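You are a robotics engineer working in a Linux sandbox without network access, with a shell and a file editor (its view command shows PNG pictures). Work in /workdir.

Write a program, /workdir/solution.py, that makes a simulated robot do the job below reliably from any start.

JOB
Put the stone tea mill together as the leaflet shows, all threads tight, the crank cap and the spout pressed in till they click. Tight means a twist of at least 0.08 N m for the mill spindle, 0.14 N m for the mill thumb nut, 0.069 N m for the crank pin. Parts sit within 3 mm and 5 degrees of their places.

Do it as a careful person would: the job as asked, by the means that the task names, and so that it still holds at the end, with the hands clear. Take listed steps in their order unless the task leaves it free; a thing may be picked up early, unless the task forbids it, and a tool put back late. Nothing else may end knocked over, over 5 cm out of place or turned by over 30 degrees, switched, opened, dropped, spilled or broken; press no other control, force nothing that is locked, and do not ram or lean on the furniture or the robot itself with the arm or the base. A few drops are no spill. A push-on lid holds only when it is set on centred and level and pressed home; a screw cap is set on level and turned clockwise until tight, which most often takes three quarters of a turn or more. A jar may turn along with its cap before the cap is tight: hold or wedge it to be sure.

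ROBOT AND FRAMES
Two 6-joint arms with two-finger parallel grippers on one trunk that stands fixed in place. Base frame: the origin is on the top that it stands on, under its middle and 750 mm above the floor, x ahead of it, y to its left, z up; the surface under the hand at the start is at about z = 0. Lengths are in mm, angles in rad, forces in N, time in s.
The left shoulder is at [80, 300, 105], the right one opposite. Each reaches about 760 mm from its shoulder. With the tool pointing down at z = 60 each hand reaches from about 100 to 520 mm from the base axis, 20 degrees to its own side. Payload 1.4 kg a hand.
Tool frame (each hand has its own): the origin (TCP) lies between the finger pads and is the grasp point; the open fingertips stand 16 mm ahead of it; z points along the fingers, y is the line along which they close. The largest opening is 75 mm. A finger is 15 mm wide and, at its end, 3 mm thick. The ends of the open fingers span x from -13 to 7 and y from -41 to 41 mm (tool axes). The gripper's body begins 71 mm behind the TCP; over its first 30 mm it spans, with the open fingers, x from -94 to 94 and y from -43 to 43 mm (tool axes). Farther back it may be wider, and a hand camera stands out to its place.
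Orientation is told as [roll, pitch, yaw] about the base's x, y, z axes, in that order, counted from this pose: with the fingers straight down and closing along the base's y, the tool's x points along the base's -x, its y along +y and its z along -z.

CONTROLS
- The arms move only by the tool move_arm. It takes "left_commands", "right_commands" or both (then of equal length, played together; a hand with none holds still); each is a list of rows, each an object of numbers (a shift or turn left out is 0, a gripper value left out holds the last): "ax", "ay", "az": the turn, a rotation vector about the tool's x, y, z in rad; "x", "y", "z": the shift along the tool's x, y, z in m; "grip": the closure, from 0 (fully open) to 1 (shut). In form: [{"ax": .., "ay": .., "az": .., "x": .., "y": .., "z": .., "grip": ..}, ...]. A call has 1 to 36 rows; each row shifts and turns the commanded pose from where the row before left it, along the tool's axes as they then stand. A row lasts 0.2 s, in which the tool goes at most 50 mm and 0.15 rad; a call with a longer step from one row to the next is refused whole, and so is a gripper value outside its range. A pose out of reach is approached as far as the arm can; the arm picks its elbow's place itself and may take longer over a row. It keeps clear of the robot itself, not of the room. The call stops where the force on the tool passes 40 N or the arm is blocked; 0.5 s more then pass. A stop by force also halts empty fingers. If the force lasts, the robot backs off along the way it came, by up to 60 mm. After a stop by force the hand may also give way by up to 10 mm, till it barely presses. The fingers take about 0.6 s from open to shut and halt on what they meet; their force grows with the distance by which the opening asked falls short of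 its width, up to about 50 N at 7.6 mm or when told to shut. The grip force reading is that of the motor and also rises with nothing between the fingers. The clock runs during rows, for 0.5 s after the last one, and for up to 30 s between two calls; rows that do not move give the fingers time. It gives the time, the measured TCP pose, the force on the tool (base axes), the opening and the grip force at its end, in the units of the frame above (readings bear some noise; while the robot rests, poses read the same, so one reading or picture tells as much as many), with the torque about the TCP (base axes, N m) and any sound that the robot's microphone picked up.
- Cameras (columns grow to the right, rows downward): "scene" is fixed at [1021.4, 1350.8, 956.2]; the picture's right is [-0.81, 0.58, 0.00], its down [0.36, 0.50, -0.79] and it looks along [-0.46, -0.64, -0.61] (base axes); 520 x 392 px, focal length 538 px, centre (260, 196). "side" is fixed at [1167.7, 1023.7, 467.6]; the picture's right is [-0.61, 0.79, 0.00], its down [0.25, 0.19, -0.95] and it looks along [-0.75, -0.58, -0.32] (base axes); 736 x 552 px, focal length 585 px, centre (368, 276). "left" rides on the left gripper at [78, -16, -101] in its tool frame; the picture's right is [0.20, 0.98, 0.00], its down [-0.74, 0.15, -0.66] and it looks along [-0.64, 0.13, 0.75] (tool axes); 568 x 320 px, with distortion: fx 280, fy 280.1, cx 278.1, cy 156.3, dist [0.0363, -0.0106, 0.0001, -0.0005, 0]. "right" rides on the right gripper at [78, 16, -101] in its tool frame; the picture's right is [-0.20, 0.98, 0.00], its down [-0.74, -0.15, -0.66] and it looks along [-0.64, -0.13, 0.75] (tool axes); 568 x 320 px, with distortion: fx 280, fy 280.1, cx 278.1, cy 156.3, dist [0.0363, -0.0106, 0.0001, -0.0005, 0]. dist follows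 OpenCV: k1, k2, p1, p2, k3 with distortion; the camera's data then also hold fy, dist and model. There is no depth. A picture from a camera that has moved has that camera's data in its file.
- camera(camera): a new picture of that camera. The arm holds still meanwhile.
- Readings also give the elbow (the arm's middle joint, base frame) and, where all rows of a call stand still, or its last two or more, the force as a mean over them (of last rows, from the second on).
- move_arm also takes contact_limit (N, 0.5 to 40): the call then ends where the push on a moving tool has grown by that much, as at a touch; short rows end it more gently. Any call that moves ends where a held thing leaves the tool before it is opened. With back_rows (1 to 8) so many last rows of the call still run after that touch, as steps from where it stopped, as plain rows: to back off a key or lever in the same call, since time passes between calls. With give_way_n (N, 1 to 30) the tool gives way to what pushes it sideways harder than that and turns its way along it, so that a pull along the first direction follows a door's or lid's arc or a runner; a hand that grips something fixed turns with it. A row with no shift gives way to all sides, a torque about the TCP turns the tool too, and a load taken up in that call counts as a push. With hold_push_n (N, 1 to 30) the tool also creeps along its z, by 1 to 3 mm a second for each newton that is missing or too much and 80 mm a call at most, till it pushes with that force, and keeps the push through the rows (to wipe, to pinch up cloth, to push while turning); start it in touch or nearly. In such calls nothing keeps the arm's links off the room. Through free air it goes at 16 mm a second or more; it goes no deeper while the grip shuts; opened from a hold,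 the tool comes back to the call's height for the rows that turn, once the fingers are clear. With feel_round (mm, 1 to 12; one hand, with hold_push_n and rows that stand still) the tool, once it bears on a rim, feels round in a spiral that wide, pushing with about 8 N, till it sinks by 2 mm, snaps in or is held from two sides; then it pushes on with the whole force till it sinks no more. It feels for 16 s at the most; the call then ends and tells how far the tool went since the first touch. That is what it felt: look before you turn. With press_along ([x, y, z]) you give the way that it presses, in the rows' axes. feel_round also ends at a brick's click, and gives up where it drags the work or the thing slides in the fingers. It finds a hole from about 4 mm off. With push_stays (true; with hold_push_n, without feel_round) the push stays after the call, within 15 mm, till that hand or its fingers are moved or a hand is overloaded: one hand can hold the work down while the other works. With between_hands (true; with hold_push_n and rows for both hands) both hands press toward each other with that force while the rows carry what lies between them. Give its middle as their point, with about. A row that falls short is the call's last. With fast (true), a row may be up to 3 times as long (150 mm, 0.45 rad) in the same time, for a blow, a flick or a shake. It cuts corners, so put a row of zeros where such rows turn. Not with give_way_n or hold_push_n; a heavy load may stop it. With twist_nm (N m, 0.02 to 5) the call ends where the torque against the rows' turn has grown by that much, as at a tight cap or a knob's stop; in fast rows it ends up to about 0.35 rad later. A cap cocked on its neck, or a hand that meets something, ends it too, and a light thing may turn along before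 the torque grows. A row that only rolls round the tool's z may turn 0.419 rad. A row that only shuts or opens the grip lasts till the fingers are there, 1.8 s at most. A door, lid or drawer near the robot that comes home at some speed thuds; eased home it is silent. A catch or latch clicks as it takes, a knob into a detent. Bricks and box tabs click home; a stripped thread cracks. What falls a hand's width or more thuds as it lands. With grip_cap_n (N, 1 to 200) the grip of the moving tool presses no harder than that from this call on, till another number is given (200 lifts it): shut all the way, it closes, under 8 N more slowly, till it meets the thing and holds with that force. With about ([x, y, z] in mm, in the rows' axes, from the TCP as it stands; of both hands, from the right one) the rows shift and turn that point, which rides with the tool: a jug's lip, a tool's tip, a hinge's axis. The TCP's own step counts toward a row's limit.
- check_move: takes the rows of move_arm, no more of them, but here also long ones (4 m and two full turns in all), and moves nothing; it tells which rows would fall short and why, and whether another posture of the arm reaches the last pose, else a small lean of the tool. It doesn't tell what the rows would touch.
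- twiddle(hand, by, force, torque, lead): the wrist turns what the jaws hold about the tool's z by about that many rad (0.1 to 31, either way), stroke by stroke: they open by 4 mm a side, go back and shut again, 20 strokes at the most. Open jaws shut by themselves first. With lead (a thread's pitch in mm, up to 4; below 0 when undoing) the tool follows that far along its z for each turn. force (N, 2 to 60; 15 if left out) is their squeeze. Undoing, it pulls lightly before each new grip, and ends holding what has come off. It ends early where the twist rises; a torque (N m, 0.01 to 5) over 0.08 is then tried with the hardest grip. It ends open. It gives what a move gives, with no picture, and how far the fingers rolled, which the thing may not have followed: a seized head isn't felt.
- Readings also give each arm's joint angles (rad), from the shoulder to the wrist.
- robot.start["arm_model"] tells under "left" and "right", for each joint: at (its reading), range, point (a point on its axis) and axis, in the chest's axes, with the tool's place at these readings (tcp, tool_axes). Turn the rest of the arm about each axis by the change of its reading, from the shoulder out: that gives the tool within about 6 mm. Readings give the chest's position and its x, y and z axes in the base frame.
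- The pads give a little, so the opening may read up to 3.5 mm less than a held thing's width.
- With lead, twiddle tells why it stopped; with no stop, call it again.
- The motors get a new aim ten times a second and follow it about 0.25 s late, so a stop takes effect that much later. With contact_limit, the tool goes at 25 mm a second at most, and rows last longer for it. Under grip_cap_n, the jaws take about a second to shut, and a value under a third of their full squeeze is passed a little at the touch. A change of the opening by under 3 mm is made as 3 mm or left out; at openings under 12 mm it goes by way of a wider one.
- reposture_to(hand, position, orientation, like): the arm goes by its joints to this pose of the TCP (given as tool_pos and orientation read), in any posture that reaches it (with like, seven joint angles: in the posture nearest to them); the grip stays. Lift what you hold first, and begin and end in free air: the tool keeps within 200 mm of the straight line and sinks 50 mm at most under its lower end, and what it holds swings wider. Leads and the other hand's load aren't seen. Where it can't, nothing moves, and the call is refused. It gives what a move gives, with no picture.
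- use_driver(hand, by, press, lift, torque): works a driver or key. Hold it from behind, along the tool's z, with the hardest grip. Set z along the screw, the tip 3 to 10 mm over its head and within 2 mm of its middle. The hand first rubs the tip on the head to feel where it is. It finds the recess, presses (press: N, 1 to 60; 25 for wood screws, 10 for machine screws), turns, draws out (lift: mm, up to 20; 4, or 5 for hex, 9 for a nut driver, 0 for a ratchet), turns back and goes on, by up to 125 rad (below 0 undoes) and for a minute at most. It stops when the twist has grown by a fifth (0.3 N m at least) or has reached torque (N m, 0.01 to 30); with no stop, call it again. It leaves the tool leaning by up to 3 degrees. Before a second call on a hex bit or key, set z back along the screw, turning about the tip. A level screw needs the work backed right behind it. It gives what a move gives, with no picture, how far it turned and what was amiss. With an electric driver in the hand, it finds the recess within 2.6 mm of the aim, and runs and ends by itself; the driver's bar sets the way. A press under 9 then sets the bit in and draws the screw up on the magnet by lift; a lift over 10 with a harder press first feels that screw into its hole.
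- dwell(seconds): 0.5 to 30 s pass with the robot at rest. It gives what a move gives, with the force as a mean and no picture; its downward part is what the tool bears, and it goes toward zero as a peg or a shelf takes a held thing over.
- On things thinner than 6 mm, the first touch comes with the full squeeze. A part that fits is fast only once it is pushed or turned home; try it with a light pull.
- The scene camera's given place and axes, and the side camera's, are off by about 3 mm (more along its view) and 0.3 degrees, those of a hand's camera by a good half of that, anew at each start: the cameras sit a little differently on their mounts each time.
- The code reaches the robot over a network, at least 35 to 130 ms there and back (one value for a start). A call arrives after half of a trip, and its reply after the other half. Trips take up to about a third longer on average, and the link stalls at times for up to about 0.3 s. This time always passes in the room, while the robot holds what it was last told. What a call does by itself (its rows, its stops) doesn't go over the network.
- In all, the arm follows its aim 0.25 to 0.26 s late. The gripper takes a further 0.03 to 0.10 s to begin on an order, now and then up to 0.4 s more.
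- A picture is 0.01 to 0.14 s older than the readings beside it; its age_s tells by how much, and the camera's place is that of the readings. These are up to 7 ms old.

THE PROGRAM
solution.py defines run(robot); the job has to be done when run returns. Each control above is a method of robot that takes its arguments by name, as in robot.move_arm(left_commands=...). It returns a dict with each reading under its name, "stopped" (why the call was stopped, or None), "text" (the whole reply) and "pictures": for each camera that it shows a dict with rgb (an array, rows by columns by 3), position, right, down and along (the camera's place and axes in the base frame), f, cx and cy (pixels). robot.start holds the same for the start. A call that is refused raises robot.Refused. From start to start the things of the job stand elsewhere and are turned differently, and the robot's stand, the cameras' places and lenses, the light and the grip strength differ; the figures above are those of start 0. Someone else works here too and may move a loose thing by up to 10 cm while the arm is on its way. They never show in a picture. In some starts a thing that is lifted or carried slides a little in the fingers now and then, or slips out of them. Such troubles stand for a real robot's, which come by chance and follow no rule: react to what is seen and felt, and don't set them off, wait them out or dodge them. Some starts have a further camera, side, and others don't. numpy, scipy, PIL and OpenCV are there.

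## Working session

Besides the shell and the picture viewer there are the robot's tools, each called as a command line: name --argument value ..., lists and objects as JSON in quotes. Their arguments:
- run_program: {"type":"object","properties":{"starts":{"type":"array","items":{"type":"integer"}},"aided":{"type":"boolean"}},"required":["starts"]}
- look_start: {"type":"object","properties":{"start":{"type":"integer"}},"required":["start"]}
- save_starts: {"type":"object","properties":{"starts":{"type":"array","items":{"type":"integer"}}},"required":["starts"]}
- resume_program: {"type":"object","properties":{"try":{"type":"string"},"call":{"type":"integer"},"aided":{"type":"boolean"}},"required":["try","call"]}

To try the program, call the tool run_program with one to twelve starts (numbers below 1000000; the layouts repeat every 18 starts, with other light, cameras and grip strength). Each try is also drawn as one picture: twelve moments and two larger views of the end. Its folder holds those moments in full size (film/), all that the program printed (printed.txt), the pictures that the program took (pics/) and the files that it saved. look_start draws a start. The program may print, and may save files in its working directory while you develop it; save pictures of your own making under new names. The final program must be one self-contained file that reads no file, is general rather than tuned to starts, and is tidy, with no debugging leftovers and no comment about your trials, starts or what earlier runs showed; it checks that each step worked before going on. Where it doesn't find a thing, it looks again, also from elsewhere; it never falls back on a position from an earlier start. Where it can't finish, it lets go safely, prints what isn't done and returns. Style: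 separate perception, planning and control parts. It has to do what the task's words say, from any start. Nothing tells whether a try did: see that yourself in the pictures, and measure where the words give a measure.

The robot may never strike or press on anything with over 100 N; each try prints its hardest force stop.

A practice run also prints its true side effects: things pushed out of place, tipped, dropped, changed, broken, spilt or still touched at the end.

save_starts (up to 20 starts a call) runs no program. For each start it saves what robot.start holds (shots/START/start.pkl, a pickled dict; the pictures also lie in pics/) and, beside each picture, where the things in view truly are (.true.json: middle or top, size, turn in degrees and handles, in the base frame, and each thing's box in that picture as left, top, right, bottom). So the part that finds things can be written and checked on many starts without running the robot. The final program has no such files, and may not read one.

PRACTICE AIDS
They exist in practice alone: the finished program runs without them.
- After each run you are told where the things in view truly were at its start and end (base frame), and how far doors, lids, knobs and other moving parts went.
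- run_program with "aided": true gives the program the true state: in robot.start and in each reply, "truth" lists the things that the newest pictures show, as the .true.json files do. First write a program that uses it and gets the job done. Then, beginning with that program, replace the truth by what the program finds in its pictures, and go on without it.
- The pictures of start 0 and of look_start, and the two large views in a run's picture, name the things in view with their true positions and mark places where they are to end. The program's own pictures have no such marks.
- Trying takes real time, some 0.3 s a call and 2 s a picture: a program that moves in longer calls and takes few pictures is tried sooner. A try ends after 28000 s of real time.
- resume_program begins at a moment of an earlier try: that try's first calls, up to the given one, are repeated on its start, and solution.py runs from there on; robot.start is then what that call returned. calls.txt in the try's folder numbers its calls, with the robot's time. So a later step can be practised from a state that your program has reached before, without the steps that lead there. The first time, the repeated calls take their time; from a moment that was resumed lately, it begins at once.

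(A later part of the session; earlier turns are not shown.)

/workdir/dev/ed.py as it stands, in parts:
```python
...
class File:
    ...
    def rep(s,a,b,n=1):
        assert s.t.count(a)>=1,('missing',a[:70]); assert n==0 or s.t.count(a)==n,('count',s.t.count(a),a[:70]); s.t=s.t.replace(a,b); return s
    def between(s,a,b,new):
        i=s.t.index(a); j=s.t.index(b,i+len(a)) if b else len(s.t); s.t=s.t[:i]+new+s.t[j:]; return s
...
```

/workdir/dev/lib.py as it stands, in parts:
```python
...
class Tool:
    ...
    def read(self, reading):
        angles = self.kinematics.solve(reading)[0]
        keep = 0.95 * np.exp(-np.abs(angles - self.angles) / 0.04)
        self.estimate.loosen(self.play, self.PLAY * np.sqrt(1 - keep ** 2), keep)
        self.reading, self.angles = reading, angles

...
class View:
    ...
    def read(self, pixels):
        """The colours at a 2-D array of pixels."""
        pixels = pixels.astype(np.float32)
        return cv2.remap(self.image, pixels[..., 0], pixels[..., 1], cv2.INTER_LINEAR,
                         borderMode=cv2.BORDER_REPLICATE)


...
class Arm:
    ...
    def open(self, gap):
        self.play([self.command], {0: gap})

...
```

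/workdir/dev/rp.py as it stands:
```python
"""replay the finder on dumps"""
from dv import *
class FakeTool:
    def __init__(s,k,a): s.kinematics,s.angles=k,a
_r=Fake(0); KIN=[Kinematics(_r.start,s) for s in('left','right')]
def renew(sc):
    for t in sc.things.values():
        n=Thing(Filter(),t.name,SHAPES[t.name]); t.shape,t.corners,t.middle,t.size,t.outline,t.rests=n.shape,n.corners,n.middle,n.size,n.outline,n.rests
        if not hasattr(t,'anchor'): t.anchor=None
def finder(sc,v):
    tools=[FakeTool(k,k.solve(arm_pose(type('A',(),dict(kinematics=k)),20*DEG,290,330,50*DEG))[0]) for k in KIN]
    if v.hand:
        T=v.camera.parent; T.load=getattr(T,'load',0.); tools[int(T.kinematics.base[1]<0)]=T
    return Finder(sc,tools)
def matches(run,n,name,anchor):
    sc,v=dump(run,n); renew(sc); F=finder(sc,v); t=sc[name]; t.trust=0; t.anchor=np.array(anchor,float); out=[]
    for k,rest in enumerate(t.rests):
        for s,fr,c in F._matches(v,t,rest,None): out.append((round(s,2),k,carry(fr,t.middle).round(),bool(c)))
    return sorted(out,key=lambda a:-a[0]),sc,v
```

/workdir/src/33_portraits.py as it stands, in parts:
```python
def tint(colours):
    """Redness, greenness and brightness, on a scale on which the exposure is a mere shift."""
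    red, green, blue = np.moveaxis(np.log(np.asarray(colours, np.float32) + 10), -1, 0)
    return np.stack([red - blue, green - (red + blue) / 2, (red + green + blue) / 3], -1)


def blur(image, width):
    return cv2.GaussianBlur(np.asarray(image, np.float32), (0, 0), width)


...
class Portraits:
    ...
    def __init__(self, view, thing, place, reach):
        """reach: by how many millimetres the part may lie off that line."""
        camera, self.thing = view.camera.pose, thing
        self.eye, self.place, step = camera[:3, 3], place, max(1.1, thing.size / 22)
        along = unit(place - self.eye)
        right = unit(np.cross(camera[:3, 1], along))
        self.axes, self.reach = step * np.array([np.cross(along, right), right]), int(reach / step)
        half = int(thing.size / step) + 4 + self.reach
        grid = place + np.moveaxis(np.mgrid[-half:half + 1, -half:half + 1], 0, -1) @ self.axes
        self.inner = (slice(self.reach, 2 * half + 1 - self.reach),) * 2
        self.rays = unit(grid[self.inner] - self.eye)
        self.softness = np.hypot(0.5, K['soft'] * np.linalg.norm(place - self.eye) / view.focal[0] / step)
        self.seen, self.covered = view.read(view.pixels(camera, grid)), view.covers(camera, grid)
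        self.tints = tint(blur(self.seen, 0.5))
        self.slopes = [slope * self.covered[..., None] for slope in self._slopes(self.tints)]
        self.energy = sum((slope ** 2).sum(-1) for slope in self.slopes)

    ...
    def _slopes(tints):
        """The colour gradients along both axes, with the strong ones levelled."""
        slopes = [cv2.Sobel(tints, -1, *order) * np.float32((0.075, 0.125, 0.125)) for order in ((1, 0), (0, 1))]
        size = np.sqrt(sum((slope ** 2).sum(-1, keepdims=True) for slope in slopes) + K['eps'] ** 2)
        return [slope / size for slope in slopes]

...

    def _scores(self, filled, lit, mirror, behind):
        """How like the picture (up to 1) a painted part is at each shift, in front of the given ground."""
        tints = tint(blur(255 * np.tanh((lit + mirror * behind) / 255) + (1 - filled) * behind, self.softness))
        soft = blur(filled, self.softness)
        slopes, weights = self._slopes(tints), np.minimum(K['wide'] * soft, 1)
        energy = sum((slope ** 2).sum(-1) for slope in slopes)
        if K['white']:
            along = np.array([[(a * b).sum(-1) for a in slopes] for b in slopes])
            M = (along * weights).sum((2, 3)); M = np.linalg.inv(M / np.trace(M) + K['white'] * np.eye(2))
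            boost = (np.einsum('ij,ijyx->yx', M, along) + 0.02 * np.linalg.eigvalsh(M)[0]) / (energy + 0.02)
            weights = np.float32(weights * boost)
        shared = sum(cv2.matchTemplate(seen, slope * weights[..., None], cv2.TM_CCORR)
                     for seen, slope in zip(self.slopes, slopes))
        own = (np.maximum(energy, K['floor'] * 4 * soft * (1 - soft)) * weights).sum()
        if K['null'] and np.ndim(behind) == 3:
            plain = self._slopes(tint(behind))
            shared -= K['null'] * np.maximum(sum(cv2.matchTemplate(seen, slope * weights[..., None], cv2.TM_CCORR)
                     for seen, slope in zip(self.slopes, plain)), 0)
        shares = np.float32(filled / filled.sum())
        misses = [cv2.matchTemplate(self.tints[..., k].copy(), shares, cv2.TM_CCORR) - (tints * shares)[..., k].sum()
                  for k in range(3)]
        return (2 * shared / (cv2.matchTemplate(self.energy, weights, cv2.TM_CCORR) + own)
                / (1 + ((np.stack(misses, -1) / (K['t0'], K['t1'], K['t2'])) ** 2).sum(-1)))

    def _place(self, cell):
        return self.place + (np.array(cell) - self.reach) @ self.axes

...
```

```bash
cd /workdir && cat src/10_geometry.py src/50_control.py
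```

```text
# ======================================================================================================
# Geometry
# ======================================================================================================

def turn(vector):
    return Rotation.from_rotvec(np.asarray(vector, float)).as_matrix()


def turn_vector(matrix):
    return Rotation.from_matrix(matrix).as_rotvec()


def pose(axes=None, place=(0, 0, 0)):
    result = np.eye(4)
    result[:3, 3] = place
    if axes is not None:
        result[:3, :3] = axes
    return result


def shift(x=0.0, y=0.0, z=0.0):
    return pose(None, (x, y, z))


def upright(x=0.0, y=0.0, z=0.0, yaw=0.0):
    return pose(turn(UP * yaw), (x, y, z))


def nudge(twist):
    return pose(turn(twist[3:]), twist[:3])


def rigid(frame):
    """The pose cleared of the rounding errors that pile up in products."""
    return pose(turn(turn_vector(frame[:3, :3])), frame[:3, 3])


def inverse(frame):
    return pose(frame[:3, :3].T, -frame[:3, :3].T @ frame[:3, 3])


def carry(frame, points):
    return np.asarray(points, float) @ frame[:3, :3].T + frame[:3, 3]


def adjoint(frame):
    """The matrix that takes a twist (shift, turn) in this frame to one about the base's origin."""
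    axes = frame[:3, :3]
    return np.block([[axes, np.cross(frame[:3, 3], axes.T).T], [np.zeros((3, 3)), axes]])


def blend(start, end, share):
    axes = turn(share * turn_vector(end[:3, :3] @ start[:3, :3].T)) @ start[:3, :3]
    return pose(axes, start[:3, 3] + share * (end[:3, 3] - start[:3, 3]))


def separation(start, end):
    """The distance and the angle between two poses."""
    return (np.linalg.norm(end[:3, 3] - start[:3, 3]),
            np.linalg.norm(turn_vector(start[:3, :3].T @ end[:3, :3])))


def straight(start, end, step=30.0, angle=0.12):
    """Poses along the straight way from start (left out) to end."""
    length, swing = separation(start, end)
    count = int(max(1, np.ceil(length / step), np.ceil(swing / angle)))
    return [blend(start, end, k / count) for k in range(1, count + 1)]


def yaw_of(frame):
    return np.arctan2(frame[1, 0] - frame[0, 1], frame[0, 0] + frame[1, 1])


def tilt_of(frame):
    return np.arccos(np.clip(frame[2, 2], -1, 1))


def wrap(angle):
    return (angle + np.pi) % (2 * np.pi) - np.pi


def unit(vectors):
    return vectors / (np.linalg.norm(vectors, axis=-1, keepdims=True) + 1e-12)


def line_points(start, end, step):
    """Points spread along a line, with its direction at each."""
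    count = max(1, int(np.linalg.norm(end - start) / step + 0.37))
    shares = (np.arange(count) + 0.5) / count
    return start + shares[:, None] * (end - start), np.tile(unit(end - start), (count, 1))


def ball_round(points):
    """The middle and the radius of a ball that holds the points."""
    middle = (points.min(0) + points.max(0)) / 2
    return middle, np.linalg.norm(points - middle, axis=1).max()


def laid(points, tip):
    """The pose in which a body, tipped by a rotation vector, lies on the origin."""
    tipped = points @ turn(tip).T
    return pose(turn(tip), np.r_[-ball_round(tipped)[0][:2], -tipped[:, 2].min()])


class Lathe:
    """A turned solid, given by its (radius, height) profile from the foot up the outside.

    rings and sides pick the profile's corners and stretches that show as edges, tints overrides the colour
    of single stretches, and gap leaves out the rings' sector around +x. under leads the profile back to its start.
    """

    def __init__(self, colour, profile, rings=None, sides=None, at=(0, 0), gap=0.0, tints=None, shiny=False, under=()):
        self.profile = np.array([*profile, *under], float)
        self.at = np.array([*at, 0.0])
        self.gap, self.shiny = gap, shiny
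        self.slants = unit(np.diff(self.profile, axis=0))
        self.rising, self.hollow = np.flatnonzero(self.slants[:, 1] > 0), self.slants[:, 1] < 0
        self.rings = np.flatnonzero(np.array(profile)[:, 0] > 0) if rings is None else rings
        self.sides = self.rising if sides is None else sides
        shade = np.where(self.hollow, 0.3, 0.55)
        light = shade + (1 - shade) * np.maximum(-self.slants[:, 0], 0)
        self.colours = light[:, None] * np.array(colour, float)
        for index, tint in (tints or {}).items():
            self.colours[index] = tint
        angles = np.arange(8) * np.pi / 4
        self.corners = np.vstack([np.c_[r * np.cos(angles), r * np.sin(angles), np.full(8, z)]
                                  for r, z in profile if r > 0]) + self.at
        self.middle, self.size = ball_round(self.corners)

    def curves(self, eye, step):
        """The edges as seen from eye, each as points and tangents."""
        for radius, height in self.profile[self.rings]:
            count = max(12, int(2 * np.pi * radius / step))
            angles = (np.arange(count) + 0.5) * 2 * np.pi / count - np.pi
            angles = angles[np.abs(angles) >= self.gap]
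            cos, sin = np.cos(angles), np.sin(angles)
            yield np.c_[radius * cos, radius * sin, height + 0 * cos] + self.at, np.c_[-sin, cos, 0 * cos]
        x, y, z = eye - self.at
        for index in self.sides:
            (r0, z0), (r1, z1) = self.profile[index:index + 2]
            cosine = (r0 - (r1 - r0) / (z1 - z0) * (z0 - z)) / max(np.hypot(x, y), 1e-6)
            if abs(cosine) < 0.98:
                for angle in np.arctan2(y, x) + np.arccos(cosine) * np.array([1, -1]):
                    out = np.array([np.cos(angle), np.sin(angle), 0])
                    yield line_points(self.at + r0 * out + z0 * UP, self.at + r1 * out + z1 * UP, step)

    def hit(self, eye, rays):
        """How far along each ray the surface is met, and on which face."""
        x, y, z = eye - self.at
        rise = np.where(np.abs(rays[:, 2]) < 1e-9, 1e-9, rays[:, 2])
        flat, mixed, square = rays[:, 0] ** 2 + rays[:, 1] ** 2, x * rays[:, 0] + y * rays[:, 1], x * x + y * y
        reach = np.full((len(self.profile) - 1, len(rays)), np.inf)
        for index, ((r0, z0), (r1, z1)) in enumerate(zip(self.profile, self.profile[1:])):
            if z0 == z1:
                t = (z0 - z) / rise
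                r2 = square + t * (2 * mixed + t * flat)
                reach[index] = np.where((t > 0) & ((r2 - r0 * r0) * (r2 - r1 * r1) <= 0), t, np.inf)
                continue
            slope = (r1 - r0) / (z1 - z0)
            radius = r0 + slope * (z - z0)
            a, b = flat - (slope * rise) ** 2, mixed - radius * slope * rise
            a = np.where(np.abs(a) < 1e-9, 1e-9, a)
            disc = b * b - a * (square - radius ** 2)
            root = np.sqrt(np.maximum(disc, 0))
            for t in ((-b - root) / a, (-b + root) / a):
                height = z + t * rise
                met = (disc > 0) & (t > 0) & ((height - z0) * (height - z1) <= 0)
                reach[index] = np.where(met, np.minimum(reach[index], t), reach[index])
        return reach.min(0), reach.argmin(0)

    def normals(self, points, faces):
        return self.slants[faces, 1:] * unit((points - self.at) * (1, 1, 0)) - self.slants[faces, :1] * UP

    def distance(self, points):
        """How far each point lies outside the solid's envelope."""
        radial = np.hypot(points[..., 0] - self.at[0], points[..., 1] - self.at[1])
        result = np.full(radial.shape, np.inf)
        for index in self.rising:
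            (r0, z0), (r1, z1) = self.profile[index:index + 2]
            out, over = radial - max(r0, r1), np.maximum(z0 - points[..., 2], points[..., 2] - z1)
            result = np.minimum(result, np.where((out > 0) & (over > 0), np.hypot(out, over),
                                                 np.maximum(out, over)))
        return result


class Hull:
    """A convex solid, given by its corners; lines picks the pairs of them that show as edges."""

    shiny = False

    def __init__(self, colour, corners, lines=()):
        self.corners, self.lines = np.array(corners, float), lines
        self.middle, self.size = ball_round(self.corners)
        self.planes = np.unique(np.round(ConvexHull(self.corners).equations, 6), axis=0)
        self.colours = (0.55 + 0.45 * np.maximum(self.planes[:, 2], 0))[:, None] * np.array(colour, float)
        self.hollow = np.zeros(len(self.planes), bool)

    def curves(self, eye, step):
        return (line_points(self.corners[a], self.corners[b], step) for a, b in self.lines)

    def hit(self, eye, rays):
        facing = rays @ self.planes[:, :3].T
        facing = np.where(np.abs(facing) < 1e-9, 1e-9, facing)
        t = -(self.planes[:, :3] @ eye + self.planes[:, 3]) / facing
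        entries = np.where(facing < 0, t, -np.inf)
        entry, leave = entries.max(1), np.where(facing > 0, t, np.inf).min(1)
        return np.where((entry < leave) & (entry > 0), entry, np.inf), entries.argmax(1)

    def normals(self, _points, faces):
        return self.planes[faces, :3]

    def distance(self, points):
        return (points @ self.planes[:, :3].T + self.planes[:, 3]).max(-1)


TOP_LINES = ((4, 5), (5, 6), (6, 7), (7, 4))


def box(colour, xs, ys, zs, lines=TOP_LINES):
    outline = ((xs[0], ys[0]), (xs[1], ys[0]), (xs[1], ys[1]), (xs[0], ys[1]))
    return Hull(colour, [(x, y, z) for z in zs for x, y in outline], lines)
# ======================================================================================================
# Control
# ======================================================================================================

class Arm:
    """One arm. Goals are true poses; the commands and readings behind them stay in here."""

    STIFFNESS = np.array([80, 80, 80, 10, 10, 10]) * 1000.0
    MOST_STRAIN = 20.0

    def __init__(self, robot, side, scene):
        self.robot, self.side = robot, side
        self.lift, self.lift_point, self.clicked, self.shut = 0.0, PAD, False, False
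        self.reply, self.aim, self.failures = robot.start, None, []
        self.kinematics = Kinematics(robot.start, side)
        self.command = self._reading()
        self.tool = Tool(scene.estimate, self.kinematics, self.command)
        self.mount, self.pictures = inverse(self.command) @ picture_pose(robot.start["pictures"][side]), 1
        self.camera = Frame(scene.estimate)
        self.camera.put(self.tool, self.mount, spread(1.5, 1.8, 0.004, 0.004))
        self.lens = View(robot.start["pictures"][side], self.camera, hand_shape(FULL_GAP))
        self.fingers = Thing(scene.estimate, "fingers", finger_shape(FULL_GAP))
        self.fingers.put(self.tool, np.eye(4), spread(0.2, 0.3, 0, 0))

    def sense(self, name):
        return np.array(self.reply[f"{self.side}_{name}"], float)

    def _reading(self):
        return pose(Rotation.from_euler("xyz", self.sense("orientation")).as_matrix() @ DOWN, self.sense("tool_pos"))

    @property
    def pose(self):
        return self.tool.pose

    @property
    def gap(self):
        return float(self.sense("finger_gap"))

    @property
    def holds(self):
        """Whether something keeps the closing fingers apart."""
        return self.shut and self.gap > 2.5

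    def spans(self, width):
        """Whether the fingers stand as they would on a thing of this width."""
        return abs(self.gap + 1 - width) < 4

    def view(self):
        picture = self.robot.camera(camera=self.side)["pictures"][self.side]
        self.pictures += 1
        self.mount = blend(self.mount, inverse(self._reading()) @ picture_pose(picture), 1 / self.pictures)
        self.tool.read(picture_pose(picture) @ inverse(self.mount))
        return View(picture, self.camera, hand_shape(self.gap))

    def _rows(self, commands):
        rows = []
        for before, after in zip([self.command] + commands, commands):
            step = inverse(before) @ after
            values = np.r_[step[:3, 3] / 1000, turn_vector(step[:3, :3])]
            rows.append(dict(zip(("x", "y", "z", "ax", "ay", "az"), values.tolist())))
        return rows

    def attempt(self, commands, gaps=None, **options):
        """Send commanded poses, with finger openings by row number. Return why it stopped early, or None."""
        for first in range(0, len(commands), 36):
            batch = commands[first:first + 36]
            rows = self._rows(batch)
            for number, gap in (gaps or {}).items():
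                if first <= number < first + 36:
                    rows[number - first]["grip"], self.shut = float(np.clip(1 - gap / FULL_GAP, 0, 1)), gap == 0
            try:
                self.reply = self.robot.move_arm(**{f"{self.side}_commands": rows}, **options)
            except self.robot.Refused as refusal:
                return f"refused a move ({refusal})"
            self.tool.read(self._reading())
            self.command = batch[-1]
            self.clicked |= bool(re.search(r"heard:.*(click|snap)", self.reply["text"]))
            if self.reply["stopped"]:
                self.command, self.lift = self.tool.reading, 0.0
                return self.reply["stopped"]
            if "out of reach" in self.reply["text"]:
                self.command = self.slack
                if separation(self.command, batch[-1])[0] > 12:
                    return "is at the end of its reach"
        return None

    def play(self, commands, gaps=None, **options):
        why = self.attempt(commands, gaps, **options)
        if why:
            raise (Trouble if "left the tool" in why else Blocked)(f"the {self.side} arm {why}")

    def allows(self, commands):
        """Whether the robot would follow these commands all the way."""
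        some = [commands[k] for k in np.unique(np.linspace(0, len(commands) - 1, 30).round().astype(int))]
        try:
            return "fall short" not in self.robot.check_move(**{f"{self.side}_commands": self._rows(some)})["text"]
        except self.robot.Refused:
            return True

    def open(self, gap):
        self.play([self.command], {0: gap})

    def close(self, force):
        self.play([self.command], {0: 0.0}, grip_cap_n=force)

    def pause(self):
        """Wait till the hand and its fingers have come to rest."""
        for _ in range(4):
            gap = self.gap
            self.play([self.command] * 3)
            if abs(self.gap - gap) < 1:
                break

    def _yield(self, angles, lift):
        """By how much the commands have to lead the joints for the hand to bear an upward force."""
        tool, points, axes = self.kinematics.forward(angles)
        return (np.cross(carry(tool, self.lift_point) - points, lift * UP) * axes).sum(1) / self.STIFFNESS

    def _posture(self, angles):
        """The command for joint angles, as far as their ranges allow."""
        return self.kinematics.forward(np.clip(angles, self.kinematics.low + 0.01, self.kinematics.high - 0.01))[0]

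    @property
    def slack(self):
        """The command under which the hand stays where it is and bears nothing but its load."""
        return self._posture(self.tool.angles + self._yield(self.tool.angles, self.lift))

    @property
    def strain(self):
        """How far the hand is kept from where the command would bring it."""
        return separation(self.command, self.slack)[0]

    def relax(self):
        self.play(straight(self.command, self.slack, 15))

    def resync(self):
        """In free air a large lag means that a stop has left the robot with another command than noted here."""
        distance, angle = separation(self.command, self.slack)
        if distance > 11 or angle > 0.05:
            self.command = self.slack

    def bearing(self, lift, point=None):
        """Commands by which the hand, where it is, takes up a weight (below 0: presses down) at a tool point."""
        angles = self.kinematics.solve(self.command)[0] - self._yield(self.tool.angles, self.lift)
        self.lift, self.lift_point = lift, self.lift_point if point is None else point
        return straight(self.command, self._posture(angles + self._yield(self.tool.angles, lift)), 8)

    def joint_path(self, stops, pace=42.0):
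        """Commands that take the load past the true poses, pace apart at most, with the joints turning evenly."""
        angles = self.kinematics.solve(np.array([self.command] + [self.tool.reading_for(stop) for stop in stops]))[0]
        angles[1:] += [self._yield(row, self.tool.load) for row in angles[1:]]
        commands = []
        for a, b in zip(angles, angles[1:]):
            count = int(np.ceil(np.abs(b - a).max() / 0.14))
            while count:
                shares = np.r_[0, np.arange(count + 1) + 0.5, count + 1] / (count + 1)
                poses = [self.kinematics.forward(a + share * (b - a))[0] for share in shares]
                excess = max(max(length / pace, swing / 0.13) for length, swing in map(separation, poses, poses[1:]))
                if excess <= 1:
                    commands += poses[1:] if np.abs(b - a).max() > 0.005 else []
                    break
                count = int(np.ceil(count * excess))
        return commands or [self.command]

    def command_for(self, goal):
        """The command that brings the hand to a true pose, if the arm lags behind it as it does now."""
        commanded, wanted = self.kinematics.solve(np.array([self.command, self.tool.reading_for(goal)]))[0]
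        return self._posture(commanded + wanted - self.tool.angles)

    def go(self, goal, step=20.0, **options):
        """Move straight to a pose."""
        self.play(straight(self.command, self.command_for(goal), step), **options)

    def slide(self, offset, step=10.0, **options):
        self.play(straight(self.command, shift(*offset) @ self.command, step), **options)

    def settle(self, goal, point, across, along, tries=3):
        """Nudge the hand until a point of the tool is where it would be at the goal."""
        for _ in range(tries):
            miss = carry(goal, point) - carry(self.pose, point)
            if np.hypot(*miss[:2]) < across and abs(miss[2]) < along:
                break
            if self.strain > self.MOST_STRAIN:
                raise Trouble(f"something is in the {self.side} hand's way")
            self.slide(miss * (1, 1, abs(miss[2]) > along))
```

```bash
cd /workdir && cat dev/ev3.py tmp/p5.py dev/drops.py dev/full.py dev/harness.py; ls keep | head -30
```

```text
"""all drop events: per view the true place (or None if hidden)"""
from ev2 import *
import events as EV
def dump(run,n):
    sc,cam,hand,rgb,focal,centre,lens=pickle.load(open(f'/workdir/keep/{run}/d/{n:04d}.pkl','rb'))
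    v=View(dict(rgb=rgb,f=focal[0],fy=focal[1],cx=centre[0]+.5,cy=centre[1]+.5,dist=lens),cam,hand); renew(sc); return sc,v
def build():
    out=[]
    for e in EV.events():
        if e['p'] is None: continue
        part=e['name'].split()[-1]
        if e['name'] not in FALLS: continue
        rows=[]
        for n in e['scans'][:40]:
            if not os.path.exists(f"/workdir/keep/{e['run']}/d/{n:04d}.pkl"): continue
            sc,v=dump(e['run'],n); C=v.camera.pose; x,y,yaw=TRUE_MILL[int(e['run'].split('start')[1])%18]
            if not v.hand: continue
            q=np.array(e['p'],float)+(carry(sc['mill base'].pose,(40,0,0))-(x,y,0))*(1,1,0); sc[e['name']].trust=0
            vis=v.covers(C,q[None],15)[0] and sc.open_to(C[:3,3],q[None]+(0,0,3),tolerance=8)[0]; d=np.linalg.norm(q-C[:3,3])
            rows.append((n,q,d,bool(vis)))
        good=[r for r in rows if r[3] and r[2]<600]; bad=[r for r in rows if not r[3]]
        for r in good[:4]+bad[:1]: out.append((f"{part}{e['run'][9:]}@{e['lo']}",e['run'],e['name'],*r))
    return out
P='/workdir/keep/ev3.pkl'
if not os.path.exists(P): pickle.dump(build(),open(P,'wb'))
ROWS=pickle.load(open(P,'rb'))
def setup(row):
    key,run,name,n,q,d,vis=row; sc,v=dump(run,n); t=sc[name]; t.trust=0
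    sc.observe(v,[x for x in sc.in_view(v) if x.trust==2 and not x.rides_on(Tool)],.5)
    if t.anchor is None: t.anchor=q
    return sc,v,finder(sc,v),t
def off(v,p,q):
    eye=v.camera.pose[:3,3]; return np.linalg.norm(np.cross(p-q,unit(q-eye)),axis=-1)
import sys; sys.path.insert(0,'/workdir/dev')
from ev3 import *
STALE={('spout13@496',501),('spout13@496',504),('sleeve13@300',385)}
def job(row):
    sc,v,F,t=setup(row); t0=time.process_time(); M=F._strays(v,t,None); dt=time.process_time()-t0
    out=[(s,off(v,carry(fr,t.middle),row[4])<.3*t.size+7,fr,np.linalg.norm(carry(fr,t.middle)-row[4])) for s,fr,c in M]
    return row,max([o for o in out if o[1]],key=lambda o:o[0],default=None),max([o for o in out if not o[1]],key=lambda o:o[0],default=None),dt
if __name__=='__main__':
    rows=[r for r in ROWS if re.match(sys.argv[1],r[0]) and (r[0],r[3]) not in STALE]
    with Pool(2) as Q: R=Q.map(job,rows,1)
    pickle.dump(R,open('/workdir/tmp/p5.pkl','wb'))
    for k,g in itertools.groupby(R,lambda r:r[0][0]):
        print(k,' | '.join(('%.0f t%.0f'%(100*a[0],tilt_of(a[2])/DEG) if a else 'MISS' if r[6] else 'hid')+(' f%.0f'%(100*b[0]) if b else '')+' BAD'*bool(a and b and b[0]>a[0]) for r,a,b,dt in g))
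    vis=[x for x in R if x[0][6]]; print('wins',np.mean([bool(a and (not b or a[0]>b[0])) for r,a,b,dt in vis]),'cpu',np.mean([x[3] for x in R]))
    print('true',np.percentile([a[0] for r,a,b,dt in vis if a],[5,10,25,50,75]),'false',np.percentile([b[0] for r,a,b,dt in R if b],[50,75,90,95,100]))
import sys; sys.path.insert(0,'/workdir/dev')
from harness import *
import harness
BY={s.name.split()[-1]:s for s in STEPS}
ORDER='nut nut cap cap spout grip pin sleeve spout spindle hopper lid'.split()
AT={'mill spindle':(0,0,100),'brass sleeve':(0,0,100),'mill thumb nut':(0,0,147.5),'crank pin':(-80.6,0,126),'crank grip':(-80.6,0,138),'crank cap':(-80.6,0,183),'copper hopper':(0,0,131.6),'hopper lid':(0,0,175),SPOUT:(60,0,130)}
class Done(Exception): pass
def tr(job,name,tag='TRUTH'):
    t=job.robot.truth.get(name); th=job.scene[name]
    log(tag,name.split()[-1],'call',job.robot.n,t and (t['centre'],t.get('yaw')),'est',f1(carry(th.pose,th.middle),0),'tilt %.0f trust %d'%(tilt_of(th.pose)/DEG,th.trust),show=tag=='END')
def run(robot):
    job=fresh(robot); k=start_number(); rng=np.random.default_rng(k); job.PATIENCE=7; todo=[0]
    job.planner.seat=lambda st: upright(*carry(job.mill.pose,AT[st.name]),yaw_of(job.mill.pose)+(st.name==SPOUT)*G.get('yaw',0))
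    def set_on(st,arm,landing):
        th=job.scene[st.name]; th.haunts=[h for h in th.haunts if h[0].name=='peg board']
        if not todo[0]:
            job.put_down(st,arm,job.planner.put_aside(st,arm)); raise Done()
        todo[0]-=1; goal=job.planner.seat(st)@shift(z=st.clear)@landing@inverse(th.local); arm.resync()
        for stops in job.planner.room(arm).route(arm.pose,goal,arm.gap):
            c=arm.joint_path(stops,26); row=int(min(rng.integers(1,8),len(c)-3)); row=max(row,0)
            arm.attempt(c[:row+4],{row:min(arm.gap+10,75)}); arm.close(st.force); log('DROPPED',st.name,'row',row,'call',job.robot.n,show=True)
            raise Trouble('dropped')
        raise Blocked('no way')
    job.set_on=set_on
    bring=job.bring
    def bring2(st): tr(job,st.name); return bring(st)
    job.bring=bring2
    with suppress(Trouble): job.finder.scan(View(robot.start["pictures"]["scene"], job.overhead))
    begin(job)
    s=(k*5)%len(ORDER) if k%2 else 0; order=ORDER[s:]+ORDER[:s]
    for n,g in itertools.groupby(order):
        if job.robot.n>520: break
        st=replace(BY[n],prepare=''); G['step']=st; todo[0]=len(list(g)); log('=====',n)
        if n=='spout':
            G['yaw']=min((min(job.planner._landing_costs(job.planner.room(a),st,job.planner._holds(st)[0]).min() for a in job.arms),y) for y in np.arange(0,6.2,.785) if G.update(yaw=y) is None)[1]
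        try: r=harness._fit(job,st); log('FAILED',n,r,show=True)
        except Done: pass
        tr(job,st.name,'END')
        job.leave()
import sys; sys.path.insert(0,'/workdir/dev')
from harness import *
def run(robot): fresh(robot).run()
"""dev harness: logging, overlays, state saving around lib.Job"""
from dv import *
import lib,traceback,copy
class Spy:
    def __init__(s,r,n=0): s.r=r; s.start=r.start; s.Refused=r.Refused; s.truth={}; s.n=n; s.t=r.start['t']; s.note(r.start)
    def note(s,rep):
        s.t=rep.get('t',s.t)
        for t in rep.get('truth') or []: s.truth[t['name']]=t
    def __getattr__(s,n):
        f=getattr(s.r,n)
        def call(**kw):
            s.n+=1; rep=f(**kw); s.note(rep)
            if n=='check_move' and 'fall short' in rep['text']: log('   CHECK',rep['text'][:300].replace('\n',' | '))
            return rep
        return call
LOG=None; G={}
def log(*a,show=False):
    global LOG
    if LOG is None: LOG=open('log.txt','a')
    print(*a,file=LOG,flush=True)
    if show: print(*a)
def caller(depth=2):
    names=[f.name for f in traceback.extract_stack()[:-depth] if f.filename.endswith('lib.py') and f.name not in('play','attempt','fit','run','work')]
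    return '.'.join(names[-2:])
def f1(v,n=1): return '('+','.join('%.*f'%(n,x) for x in v)+')'
_attempt=Arm.attempt
def attempt(a,commands,gaps=None,**o):
    why=_attempt(a,commands,gaps,**o); r=a.reply; job=G['job']; lag=a.tool.reading[:3,3]-commands[-1][:3,3]
    extra=[l for l in r['text'].split('\n') if not re.match(r'(t|left_[\w ]+|right_[\w ]+|chest \w+):|(left|right) joints allow',l) and l.strip() and not l.startswith('stops so far') and not l.startswith('stopped in')]
    rel=''
    st=G.get('step')
    if st and job.scene[st.name].known and job.scene[st.host].known:
        th=job.scene[st.name]; D=inverse(job.planner.seat(st))@th.pose
        if th.parent is a.tool and np.abs(D[:2,3]).max()<20: rel=' rel'+f1(D[:3,3])+f1(D[:2,2]/DEG)
    log('%4d %6.1f %s %-20s n%-2d p%s lag%s F%s Tz%.2f g%.1f/%.0f%s %s %s'%(a.robot.n,r['t'],a.side[0],caller(),len(commands),f1(a.pose[:3,3],0),f1(lag),f1(a.sense('ft_force'),0),a.sense('ft_torque')[2],a.gap,a.sense('gripper_force'),rel,why or '',' | '.join(extra)[:260]))
    return why
Arm.attempt=attempt
_observe=Scene.observe
def observe(sc,view,things,least=.4,near=False):
    if G.get('quiet'): return _observe(sc,view,things,least,near)
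    P={t:t.pose for t in things}; C=view.camera.pose
    sh=_observe(sc,view,things,least,near); n=G['job'].robot.n
    if things and things[0].name=='fingers':
        if sh and min(sh.values())<.55: log('        fingers',short(sh))
        return sh
    moved=' '.join('%s%s'%(t.name.split()[-1],f1((t.pose-P[t])[:3,3])) for t in things if np.abs((t.pose-P[t])[:3,3]).max()>1.5)
    if sh: log('%4d        look %-16s cam%s %s %s'%(n,caller(),f1((view.camera.pose-C)[:3,3]),short(sh),moved))
    return sh
Scene.observe=observe
_choose=Scene.choose
def choose(sc,view,things,guesses,least):
    P=things[0].pose; G['quiet']=True; count=[0]
    def counted(g):
        def f(): count[0]+=1; g()
        return f
    try: top=_choose(sc,view,things,[(h,counted(g)) for h,g in guesses],least)
    finally: G['quiet']=False
    D=things[0].pose
    log('%4d        need %s=%.2f guesses %d moved %s %.1fdeg'%(G['job'].robot.n,things[0].name.split()[-1],top,count[0],f1((D-P)[:3,3]),separation(P,D)[1]/DEG)); return top
Scene.choose=choose
_view=Arm.view
def view(a):
    v=_view(a); keep(v); return v
Arm.view=view
def keep(v):
    job=G['job']; G['view']=v
    if G.get('dump',True): os.makedirs('d',exist_ok=True); pickle.dump((job.scene,v.camera,v.hand,v.rgb,v.focal,v.centre,v.lens),open(f'd/{job.robot.n:04d}.pkl','wb'))
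def draw(v,label):
    job=G['job']; os.makedirs('v',exist_ok=True)
    cv2.imwrite(f'v/{job.robot.n:04d}.jpg',overlay(job.scene,v,job.scene.in_view(v) or [job.mill][:job.mill.known],label=f'{job.robot.n} {label}'))
_look=Skills.look
def look(job,arm,*needed):
    try: return _look(job,arm,*needed)
    finally: draw(G['view'],caller(1))
Skills.look=look
_scan=Finder.scan
def scan(F,v):
    if not v.hand: keep(v)
    t0=time.process_time(); G['quiet']=True
    try: _scan(F,v)
    finally: G['quiet']=False
    log('%4d        scan %s cpu%.1f'%(G['job'].robot.n,' '.join('%s%s%s'%(t.name.split()[-1],'-?!'[0 if t.lost else t.trust],'' if t.lost or t.parent else '%.2f(%.0f,%.0f)'%(F.scores.get(t,0),*t.pose[:2,3])) for t in F.scene.things.values() if not(t.parent and t.trust==2)),time.process_time()-t0))
    draw(v,'scan')
Finder.scan=scan
_survey=Skills.survey
def survey(job,wanted):
    try: return _survey(job,wanted)
    except Trouble as e:
        if e.__cause__: log('SURVEY BROKE',''.join(traceback.format_exception(e.__cause__))[-900:],show=True)
        raise
Skills.survey=survey
_doubt=Skills.doubt
def doubt(job,t): log('        DOUBT',t.name); _doubt(job,t)
Skills.doubt=doubt
_recover=Assembly.recover
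def recover(job,st,e):
    if e.__cause__: log(''.join(traceback.format_exception(e.__cause__)))
    log('TROUBLE',st.name,'|',str(e)[:110],'| call',job.robot.n,'in',caller_of(e),show=True); save(job,f't{job.robot.n}')
    try: _recover(job,st,e)
    except Trouble as e2: log('   in recover:',e2,show=True); raise
Assembly.recover=recover
def caller_of(e): return '.'.join(f.name for f in traceback.extract_tb(e.__traceback__) if f.filename.endswith('lib.py') and f.name not in('fit','work','play'))
_fit=Assembly.fit
def fit(job,st):
    again=False; G['step']=st; log('=====',STEPS.index(st),st.name); r=_fit(job,st)
    if not r and not again: report(job,st); save(job,f's{STEPS.index(st)}')
    return r
Assembly.fit=fit
for _n in('transfer','swing','strokes'):
    def wrapped(P,*st,f=getattr(Planner,_n),n=_n):
        t0=time.process_time(); r=f(P,*st)
        log('        plan',n,{'transfer':lambda:'%s cost %.1f w%.0f/%.0f stop %s'%(r.arm.side,r.cost,r.width,r.gap,r.stop is not None and f1(r.stop[:2,3],0)),'swing':lambda:'%.0f deg'%(r/DEG),'strokes':lambda:r[0].side+f1(np.array(r[1:])/DEG,0)}[n](),'cpu%.1f'%(time.process_time()-t0)); return r
    setattr(Planner,_n,wrapped)
def start_number(): return int(re.search(r'start(\d+)',os.getcwd()).group(1))
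def save(job,name):
    if "set_on" in vars(job): return
    r=job.robot; job.robot=None; reps=[a.reply for a in job.arms]
    for a in job.arms: a.robot=None; a.reply={k:v for k,v in a.reply.items() if k!='pictures'}
    pickle.dump((r.n,job),open(f'{name}.state','wb'))
    job.robot=r
    for a,rep in zip(job.arms,reps): a.robot=r; a.reply=rep
    log('SAVED',name,'call',r.n,'t',r.t)
def load(robot,path):
    n,job=pickle.load(open(path,'rb')); job.robot=Spy(robot,n)
    for a in job.arms: a.robot=job.robot
    G['job']=job; return job
def fresh(robot):
    job=G['job']=Assembly(Spy(robot)); return job
def report(job,st):
    th=job.scene[st.name]; D=inverse(job.mill.pose)@th.pose
    log('DONE %s call %d t %.0f in mill %s yaw %.0f'%(st.name,job.robot.n,job.robot.t,f1(D[:3,3]),yaw_of(D)/DEG))
def begin(job):
    for arm in job.arms: arm.play(straight(arm.command,rest_pose(arm)))
    job.survey(list(job.scene.things.values())); log('SURVEY t',job.robot.t,show=True)
def ghosts(job):
    init=Room.__init__
    def more(room,scene,*a,**k):
        init(room,scene,*a,**k); M=job.mill.pose
        for n,p in(('runner stone',(0,0,100)),('crank',(0,0,100)),('copper hopper',(0,0,131)),('hopper lid',(0,0,174)),('crank grip',(-80.6,0,136)),('crank cap',(-80.6,0,180))):
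            t=scene[n]; T=M@shift(*p); room.solids.append((t.shape,inverse(T),carry(T,t.middle),t.size))
    Room.__init__=more
_travel=Skills.travel
def travel(job,arm,goal,gap=None,then=None):
    try: return _travel(job,arm,goal,gap,then)
    except Trouble as e:
        if 'clear way' in str(e):
            room=job.planner.room(arm); g=max(gap or 0,arm.gap); job.noway=goal
            log('  NO WAY',arm.side,f1(arm.pose[:3,3],0),'->',f1(goal[:3,3],0),room.judge(np.array([arm.pose,goal]),g,True),'routes',len(list(room.route(arm.pose,goal,g))))
        raise
Skills.travel=travel
029_start0
029_start1
029_start11
029_start12
029_start13
029_start2
029_start3
029_start4
029_start5
029_start7
029_start8
029_start9
ev3.pkl
```

```bash
cd /workdir && cat dev/ed.py dev/ev2.py dev/events.py | head -150; cat > tmp/e1.py <<'E'
import sys; sys.path.insert(0,'/workdir/dev')
from ed import File
f=File('src/33_portraits.py')
f.rep("K['soft']","0.9")
f.rep("K['eps']","0.03")
f.between("        tints = tint(blur(255 * np.tanh(","    def _place(self, cell):",'''        tints = tint(blur(255 * np.tanh((lit + mirror * behind) / 255) + (1 - filled) * behind, self.softness))
        soft, slopes = blur(filled, self.softness), self._slopes(tints)
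        weights, shares = np.minimum(8 * soft, 1), np.float32(filled / filled.sum())
        shared = self._shared(slopes, weights)
        if np.ndim(behind) > 1:
            shared -= 0.45 * np.maximum(self._shared(self._slopes(tint(behind)), weights), 0)
        own = (np.maximum(sum((slope ** 2).sum(-1) for slope in slopes), 3.2 * soft * (1 - soft)) * weights).sum()
        misses = [cv2.matchTemplate(self.tints[..., k].copy(), shares, cv2.TM_CCORR) - (tints * shares)[..., k].sum()
                  for k in range(3)]
        return (2 * shared / (cv2.matchTemplate(self.energy, weights, cv2.TM_CCORR) + own)
                / (1 + ((np.stack(misses, -1) / (0.7, 0.3, 1.0)) ** 2).sum(-1)))

    def _shared(self, slopes, weights):
        return sum(cv2.matchTemplate(seen, slope * weights[..., None], cv2.TM_CCORR)
                   for seen, slope in zip(self.slopes, slopes))

''')
print(f.text[f.text.index('    def _scores'):][:2200] if hasattr(f,'text') else '')
E
python3 - <<'E'
print(open('/workdir/dev/ed.py').read())
E
```

```text
"""tiny editing helpers"""
class File:
    def __init__(s,p): s.p='/workdir/'+p; s.t=open(s.p).read()
    def rep(s,a,b,n=1):
        assert s.t.count(a)>=1,('missing',a[:70]); assert n==0 or s.t.count(a)==n,('count',s.t.count(a),a[:70]); s.t=s.t.replace(a,b); return s
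    def between(s,a,b,new):
        i=s.t.index(a); j=s.t.index(b,i+len(a)) if b else len(s.t); s.t=s.t[:i]+new+s.t[j:]; return s
    def save(s): open(s.p,'w').write(s.t)
"""finder evaluation on fallen parts: name -> run, part, calls, true centre"""
from rp import *
from multiprocessing import Pool
FULL={s.name.split()[-1]:s.name for s in STEPS}
CASES={'nut0':('029_start0','nut',82,310,(404,314,18)),'nut2':('029_start2','nut',97,112,(165,92,18)),'nut4a':('029_start4','nut',49,72,(402,378,18)),'nut5':('029_start5','nut',42,66,(401,338,18)),'nut8':('029_start8','nut',33,58,(218,89,18)),
'nut4':('029_start4','nut',83,323,(371,444,11)),
'cap0':('029_start0','cap',311,562,(417,366,12)),'cap3':('029_start3','cap',70,104,(395,330,18)),'cap4':('029_start4','cap',341,555,(640,566,10)),
'cap5':('029_start5','cap',99,356,(386,467,10)),'cap8':('029_start8','cap',126,243,(146,-23,8)),'cap9':('029_start9','cap',288,425,(338,435,10)),'cap11':('029_start11','cap',461,610,(200,-72,10)),'cap12':('029_start12','cap',164,284,(130,-152,10)),
'sleeve1':('029_start1','sleeve',168,332,(315,64,8)),'sleeve7':('029_start7','sleeve',421,466,(415,-172,11)),'sleeve13':('029_start13','sleeve',301,422,(271,-11,-1)),
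'grip7':('029_start7','grip',286,344,(306,131,9)),'grip13':('029_start13','grip',156,234,(285,-425,11)),
'pin1':('029_start1','pin',81,108,(229,142,17)),'pin5':('029_start5','pin',460,497,(299,312,17)),'pin12':('029_start12','pin',423,480,(243,13,23)),'pin7':('029_start7','pin',366,390,(284,-157,43)),
'spout1':('029_start1','spout',380,463,(328,-324,3)),'spout3':('029_start3','spout',375,631,(301,23,11))}
TRUE_MILL={0:(278,500,89),1:(315,-73,-93),2:(257,-131,-89),3:(279,495,89),4:(278,576,89),5:(281,568,94),7:(299,-403,-93),8:(296,-142,-92),9:(308,574,91),11:(304,-397,-89),12:(316,-195,-89),13:(256,-143,-89)}
def views(key,most=8):
    run,part,lo,hi,p=CASES[key]; out=[]
    for f in sorted(glob.glob(f'/workdir/runs/{run}/d/*.pkl')):
        n=int(f[-8:-4])
        if lo<=n<=hi:
            sc,v=dump(run,n); C=v.camera.pose; x,y,yaw=TRUE_MILL[int(run.split('start')[1])%18]
            q=np.array(p,float)+(carry(sc['mill base'].pose,(40,0,0))-(x,y,0))*(1,1,0)
            sc[FULL[part]].trust=0
            if v.hand and v.covers(C,q[None],15)[0] and sc.open_to(C[:3,3],q[None]+(0,0,5))[0]: out.append((np.linalg.norm(q-C[:3,3]),n,q))
    out.sort(key=lambda a:a[0]); near=[o for o in out if o[0]<300][:3]; far=[o for o in out if 300<=o[0]<560]
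    return near+far[::max(1,len(far)//(most-len(near)))][:most-len(near)]
def one(key):
    run,part,*_=CASES[key]; rows=[]; hits=0; vs=views(key)
    for d,n,q in vs:
        sc,v=dump(run,n); renew(sc); F=finder(sc,v); t=sc[FULL[part]]; t.trust=0; out=[]
        if t.anchor is None: t.anchor=q
        rank=[]
        for k,rest in enumerate(t.rests):
            pl=F._patches(v,t,rest); e=np.linalg.norm((pl-q)[:,:2],axis=1); rank.append(int(np.argmax(e<14)) if (e<14).any() else -1)
            for s,fr,c in F._matches(v,t,rest,None): out.append((s,k,np.linalg.norm((carry(fr,t.middle)-q)[:2]),bool(c)))
        good=max([o for o in out if o[2]<12],default=None); bad=max([o for o in out if o[2]>=12],default=None)
        win=good and (not bad or good[0]>bad[0]); hits+=bool(win)
        rows.append('   %d d%.0f ranks %s true %s false %s %s'%(n,d,rank,good and '%.2f r%d e%.0f%s'%(*good[:3],'!'*good[3]),bad and '%.2f r%d e%.0f%s'%(*bad[:3],'!'*bad[3]),'OK' if win else ''))
    return '%s %d/%d'%(key,hits,len(vs)),rows
if __name__=='__main__':
    keys=[k for k in CASES if any(re.fullmatch(a,k) for a in sys.argv[1:] if a!='-v')] or list(CASES)
    with Pool(2) as P:
        for head,rows in P.imap(one,keys):
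            print(head,flush=True)
            if '-v' in sys.argv: print('\n'.join(rows),flush=True)
"""drop events of the stress runs: (run, part, first call, last call, true centre)"""
from rp import *
import ast
FULL={s.name.split()[-1]:s.name for s in STEPS}
def events(pattern='029_*'):
    out=[]
    for d in sorted(glob.glob(f'/workdir/runs/{pattern}'),key=nat):
        L=open(d+'/log.txt').read().split('\n'); run=os.path.basename(d); cur=None
        for l in L:
            m=re.match(r'DROPPED (.*) row \d+ call (\d+)',l)
            if m: cur=dict(run=run,name=m[1],lo=int(m[2]),hi=None,p=None,scans=[],looks=[],ok=False); out.append(cur); continue
            if not cur: continue
            m=re.match(r'(TRUTH|END) (\w+) call (\d+) (\(\[.*?\], .*?\))',l)
            if m and cur['p'] is None: cur['p'],cur['yaw']=ast.literal_eval(m[4])[:2]
            m=re.match(r' *(\d+) +scan ',l)
            if m: cur['scans'].append(int(m[1]))
            m=re.match(r' *(\d+) +need ',l)
            if m: cur['looks'].append(int(m[1]))
            if 'pick.close' in l: cur['ok']=True; cur=None
            elif l.startswith('END'): cur=None
    return out
if __name__=='__main__':
    for e in events(sys.argv[1] if len(sys.argv)>1 else '029_*'): print(e['run'][4:],e['name'].split()[-1],e['lo'],e['p'],'scans',len(e['scans']),'looks',len(e['looks']),'' if e['ok'] else 'FAILED')
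"""tiny editing helpers"""
class File:
    def __init__(s,p): s.p='/workdir/'+p; s.t=open(s.p).read()
    def rep(s,a,b,n=1):
        assert s.t.count(a)>=1,('missing',a[:70]); assert n==0 or s.t.count(a)==n,('count',s.t.count(a),a[:70]); s.t=s.t.replace(a,b); return s
    def between(s,a,b,new):
        i=s.t.index(a); j=s.t.index(b,i+len(a)) if b else len(s.t); s.t=s.t[:i]+new+s.t[j:]; return s
    def save(s): open(s.p,'w').write(s.t)
```

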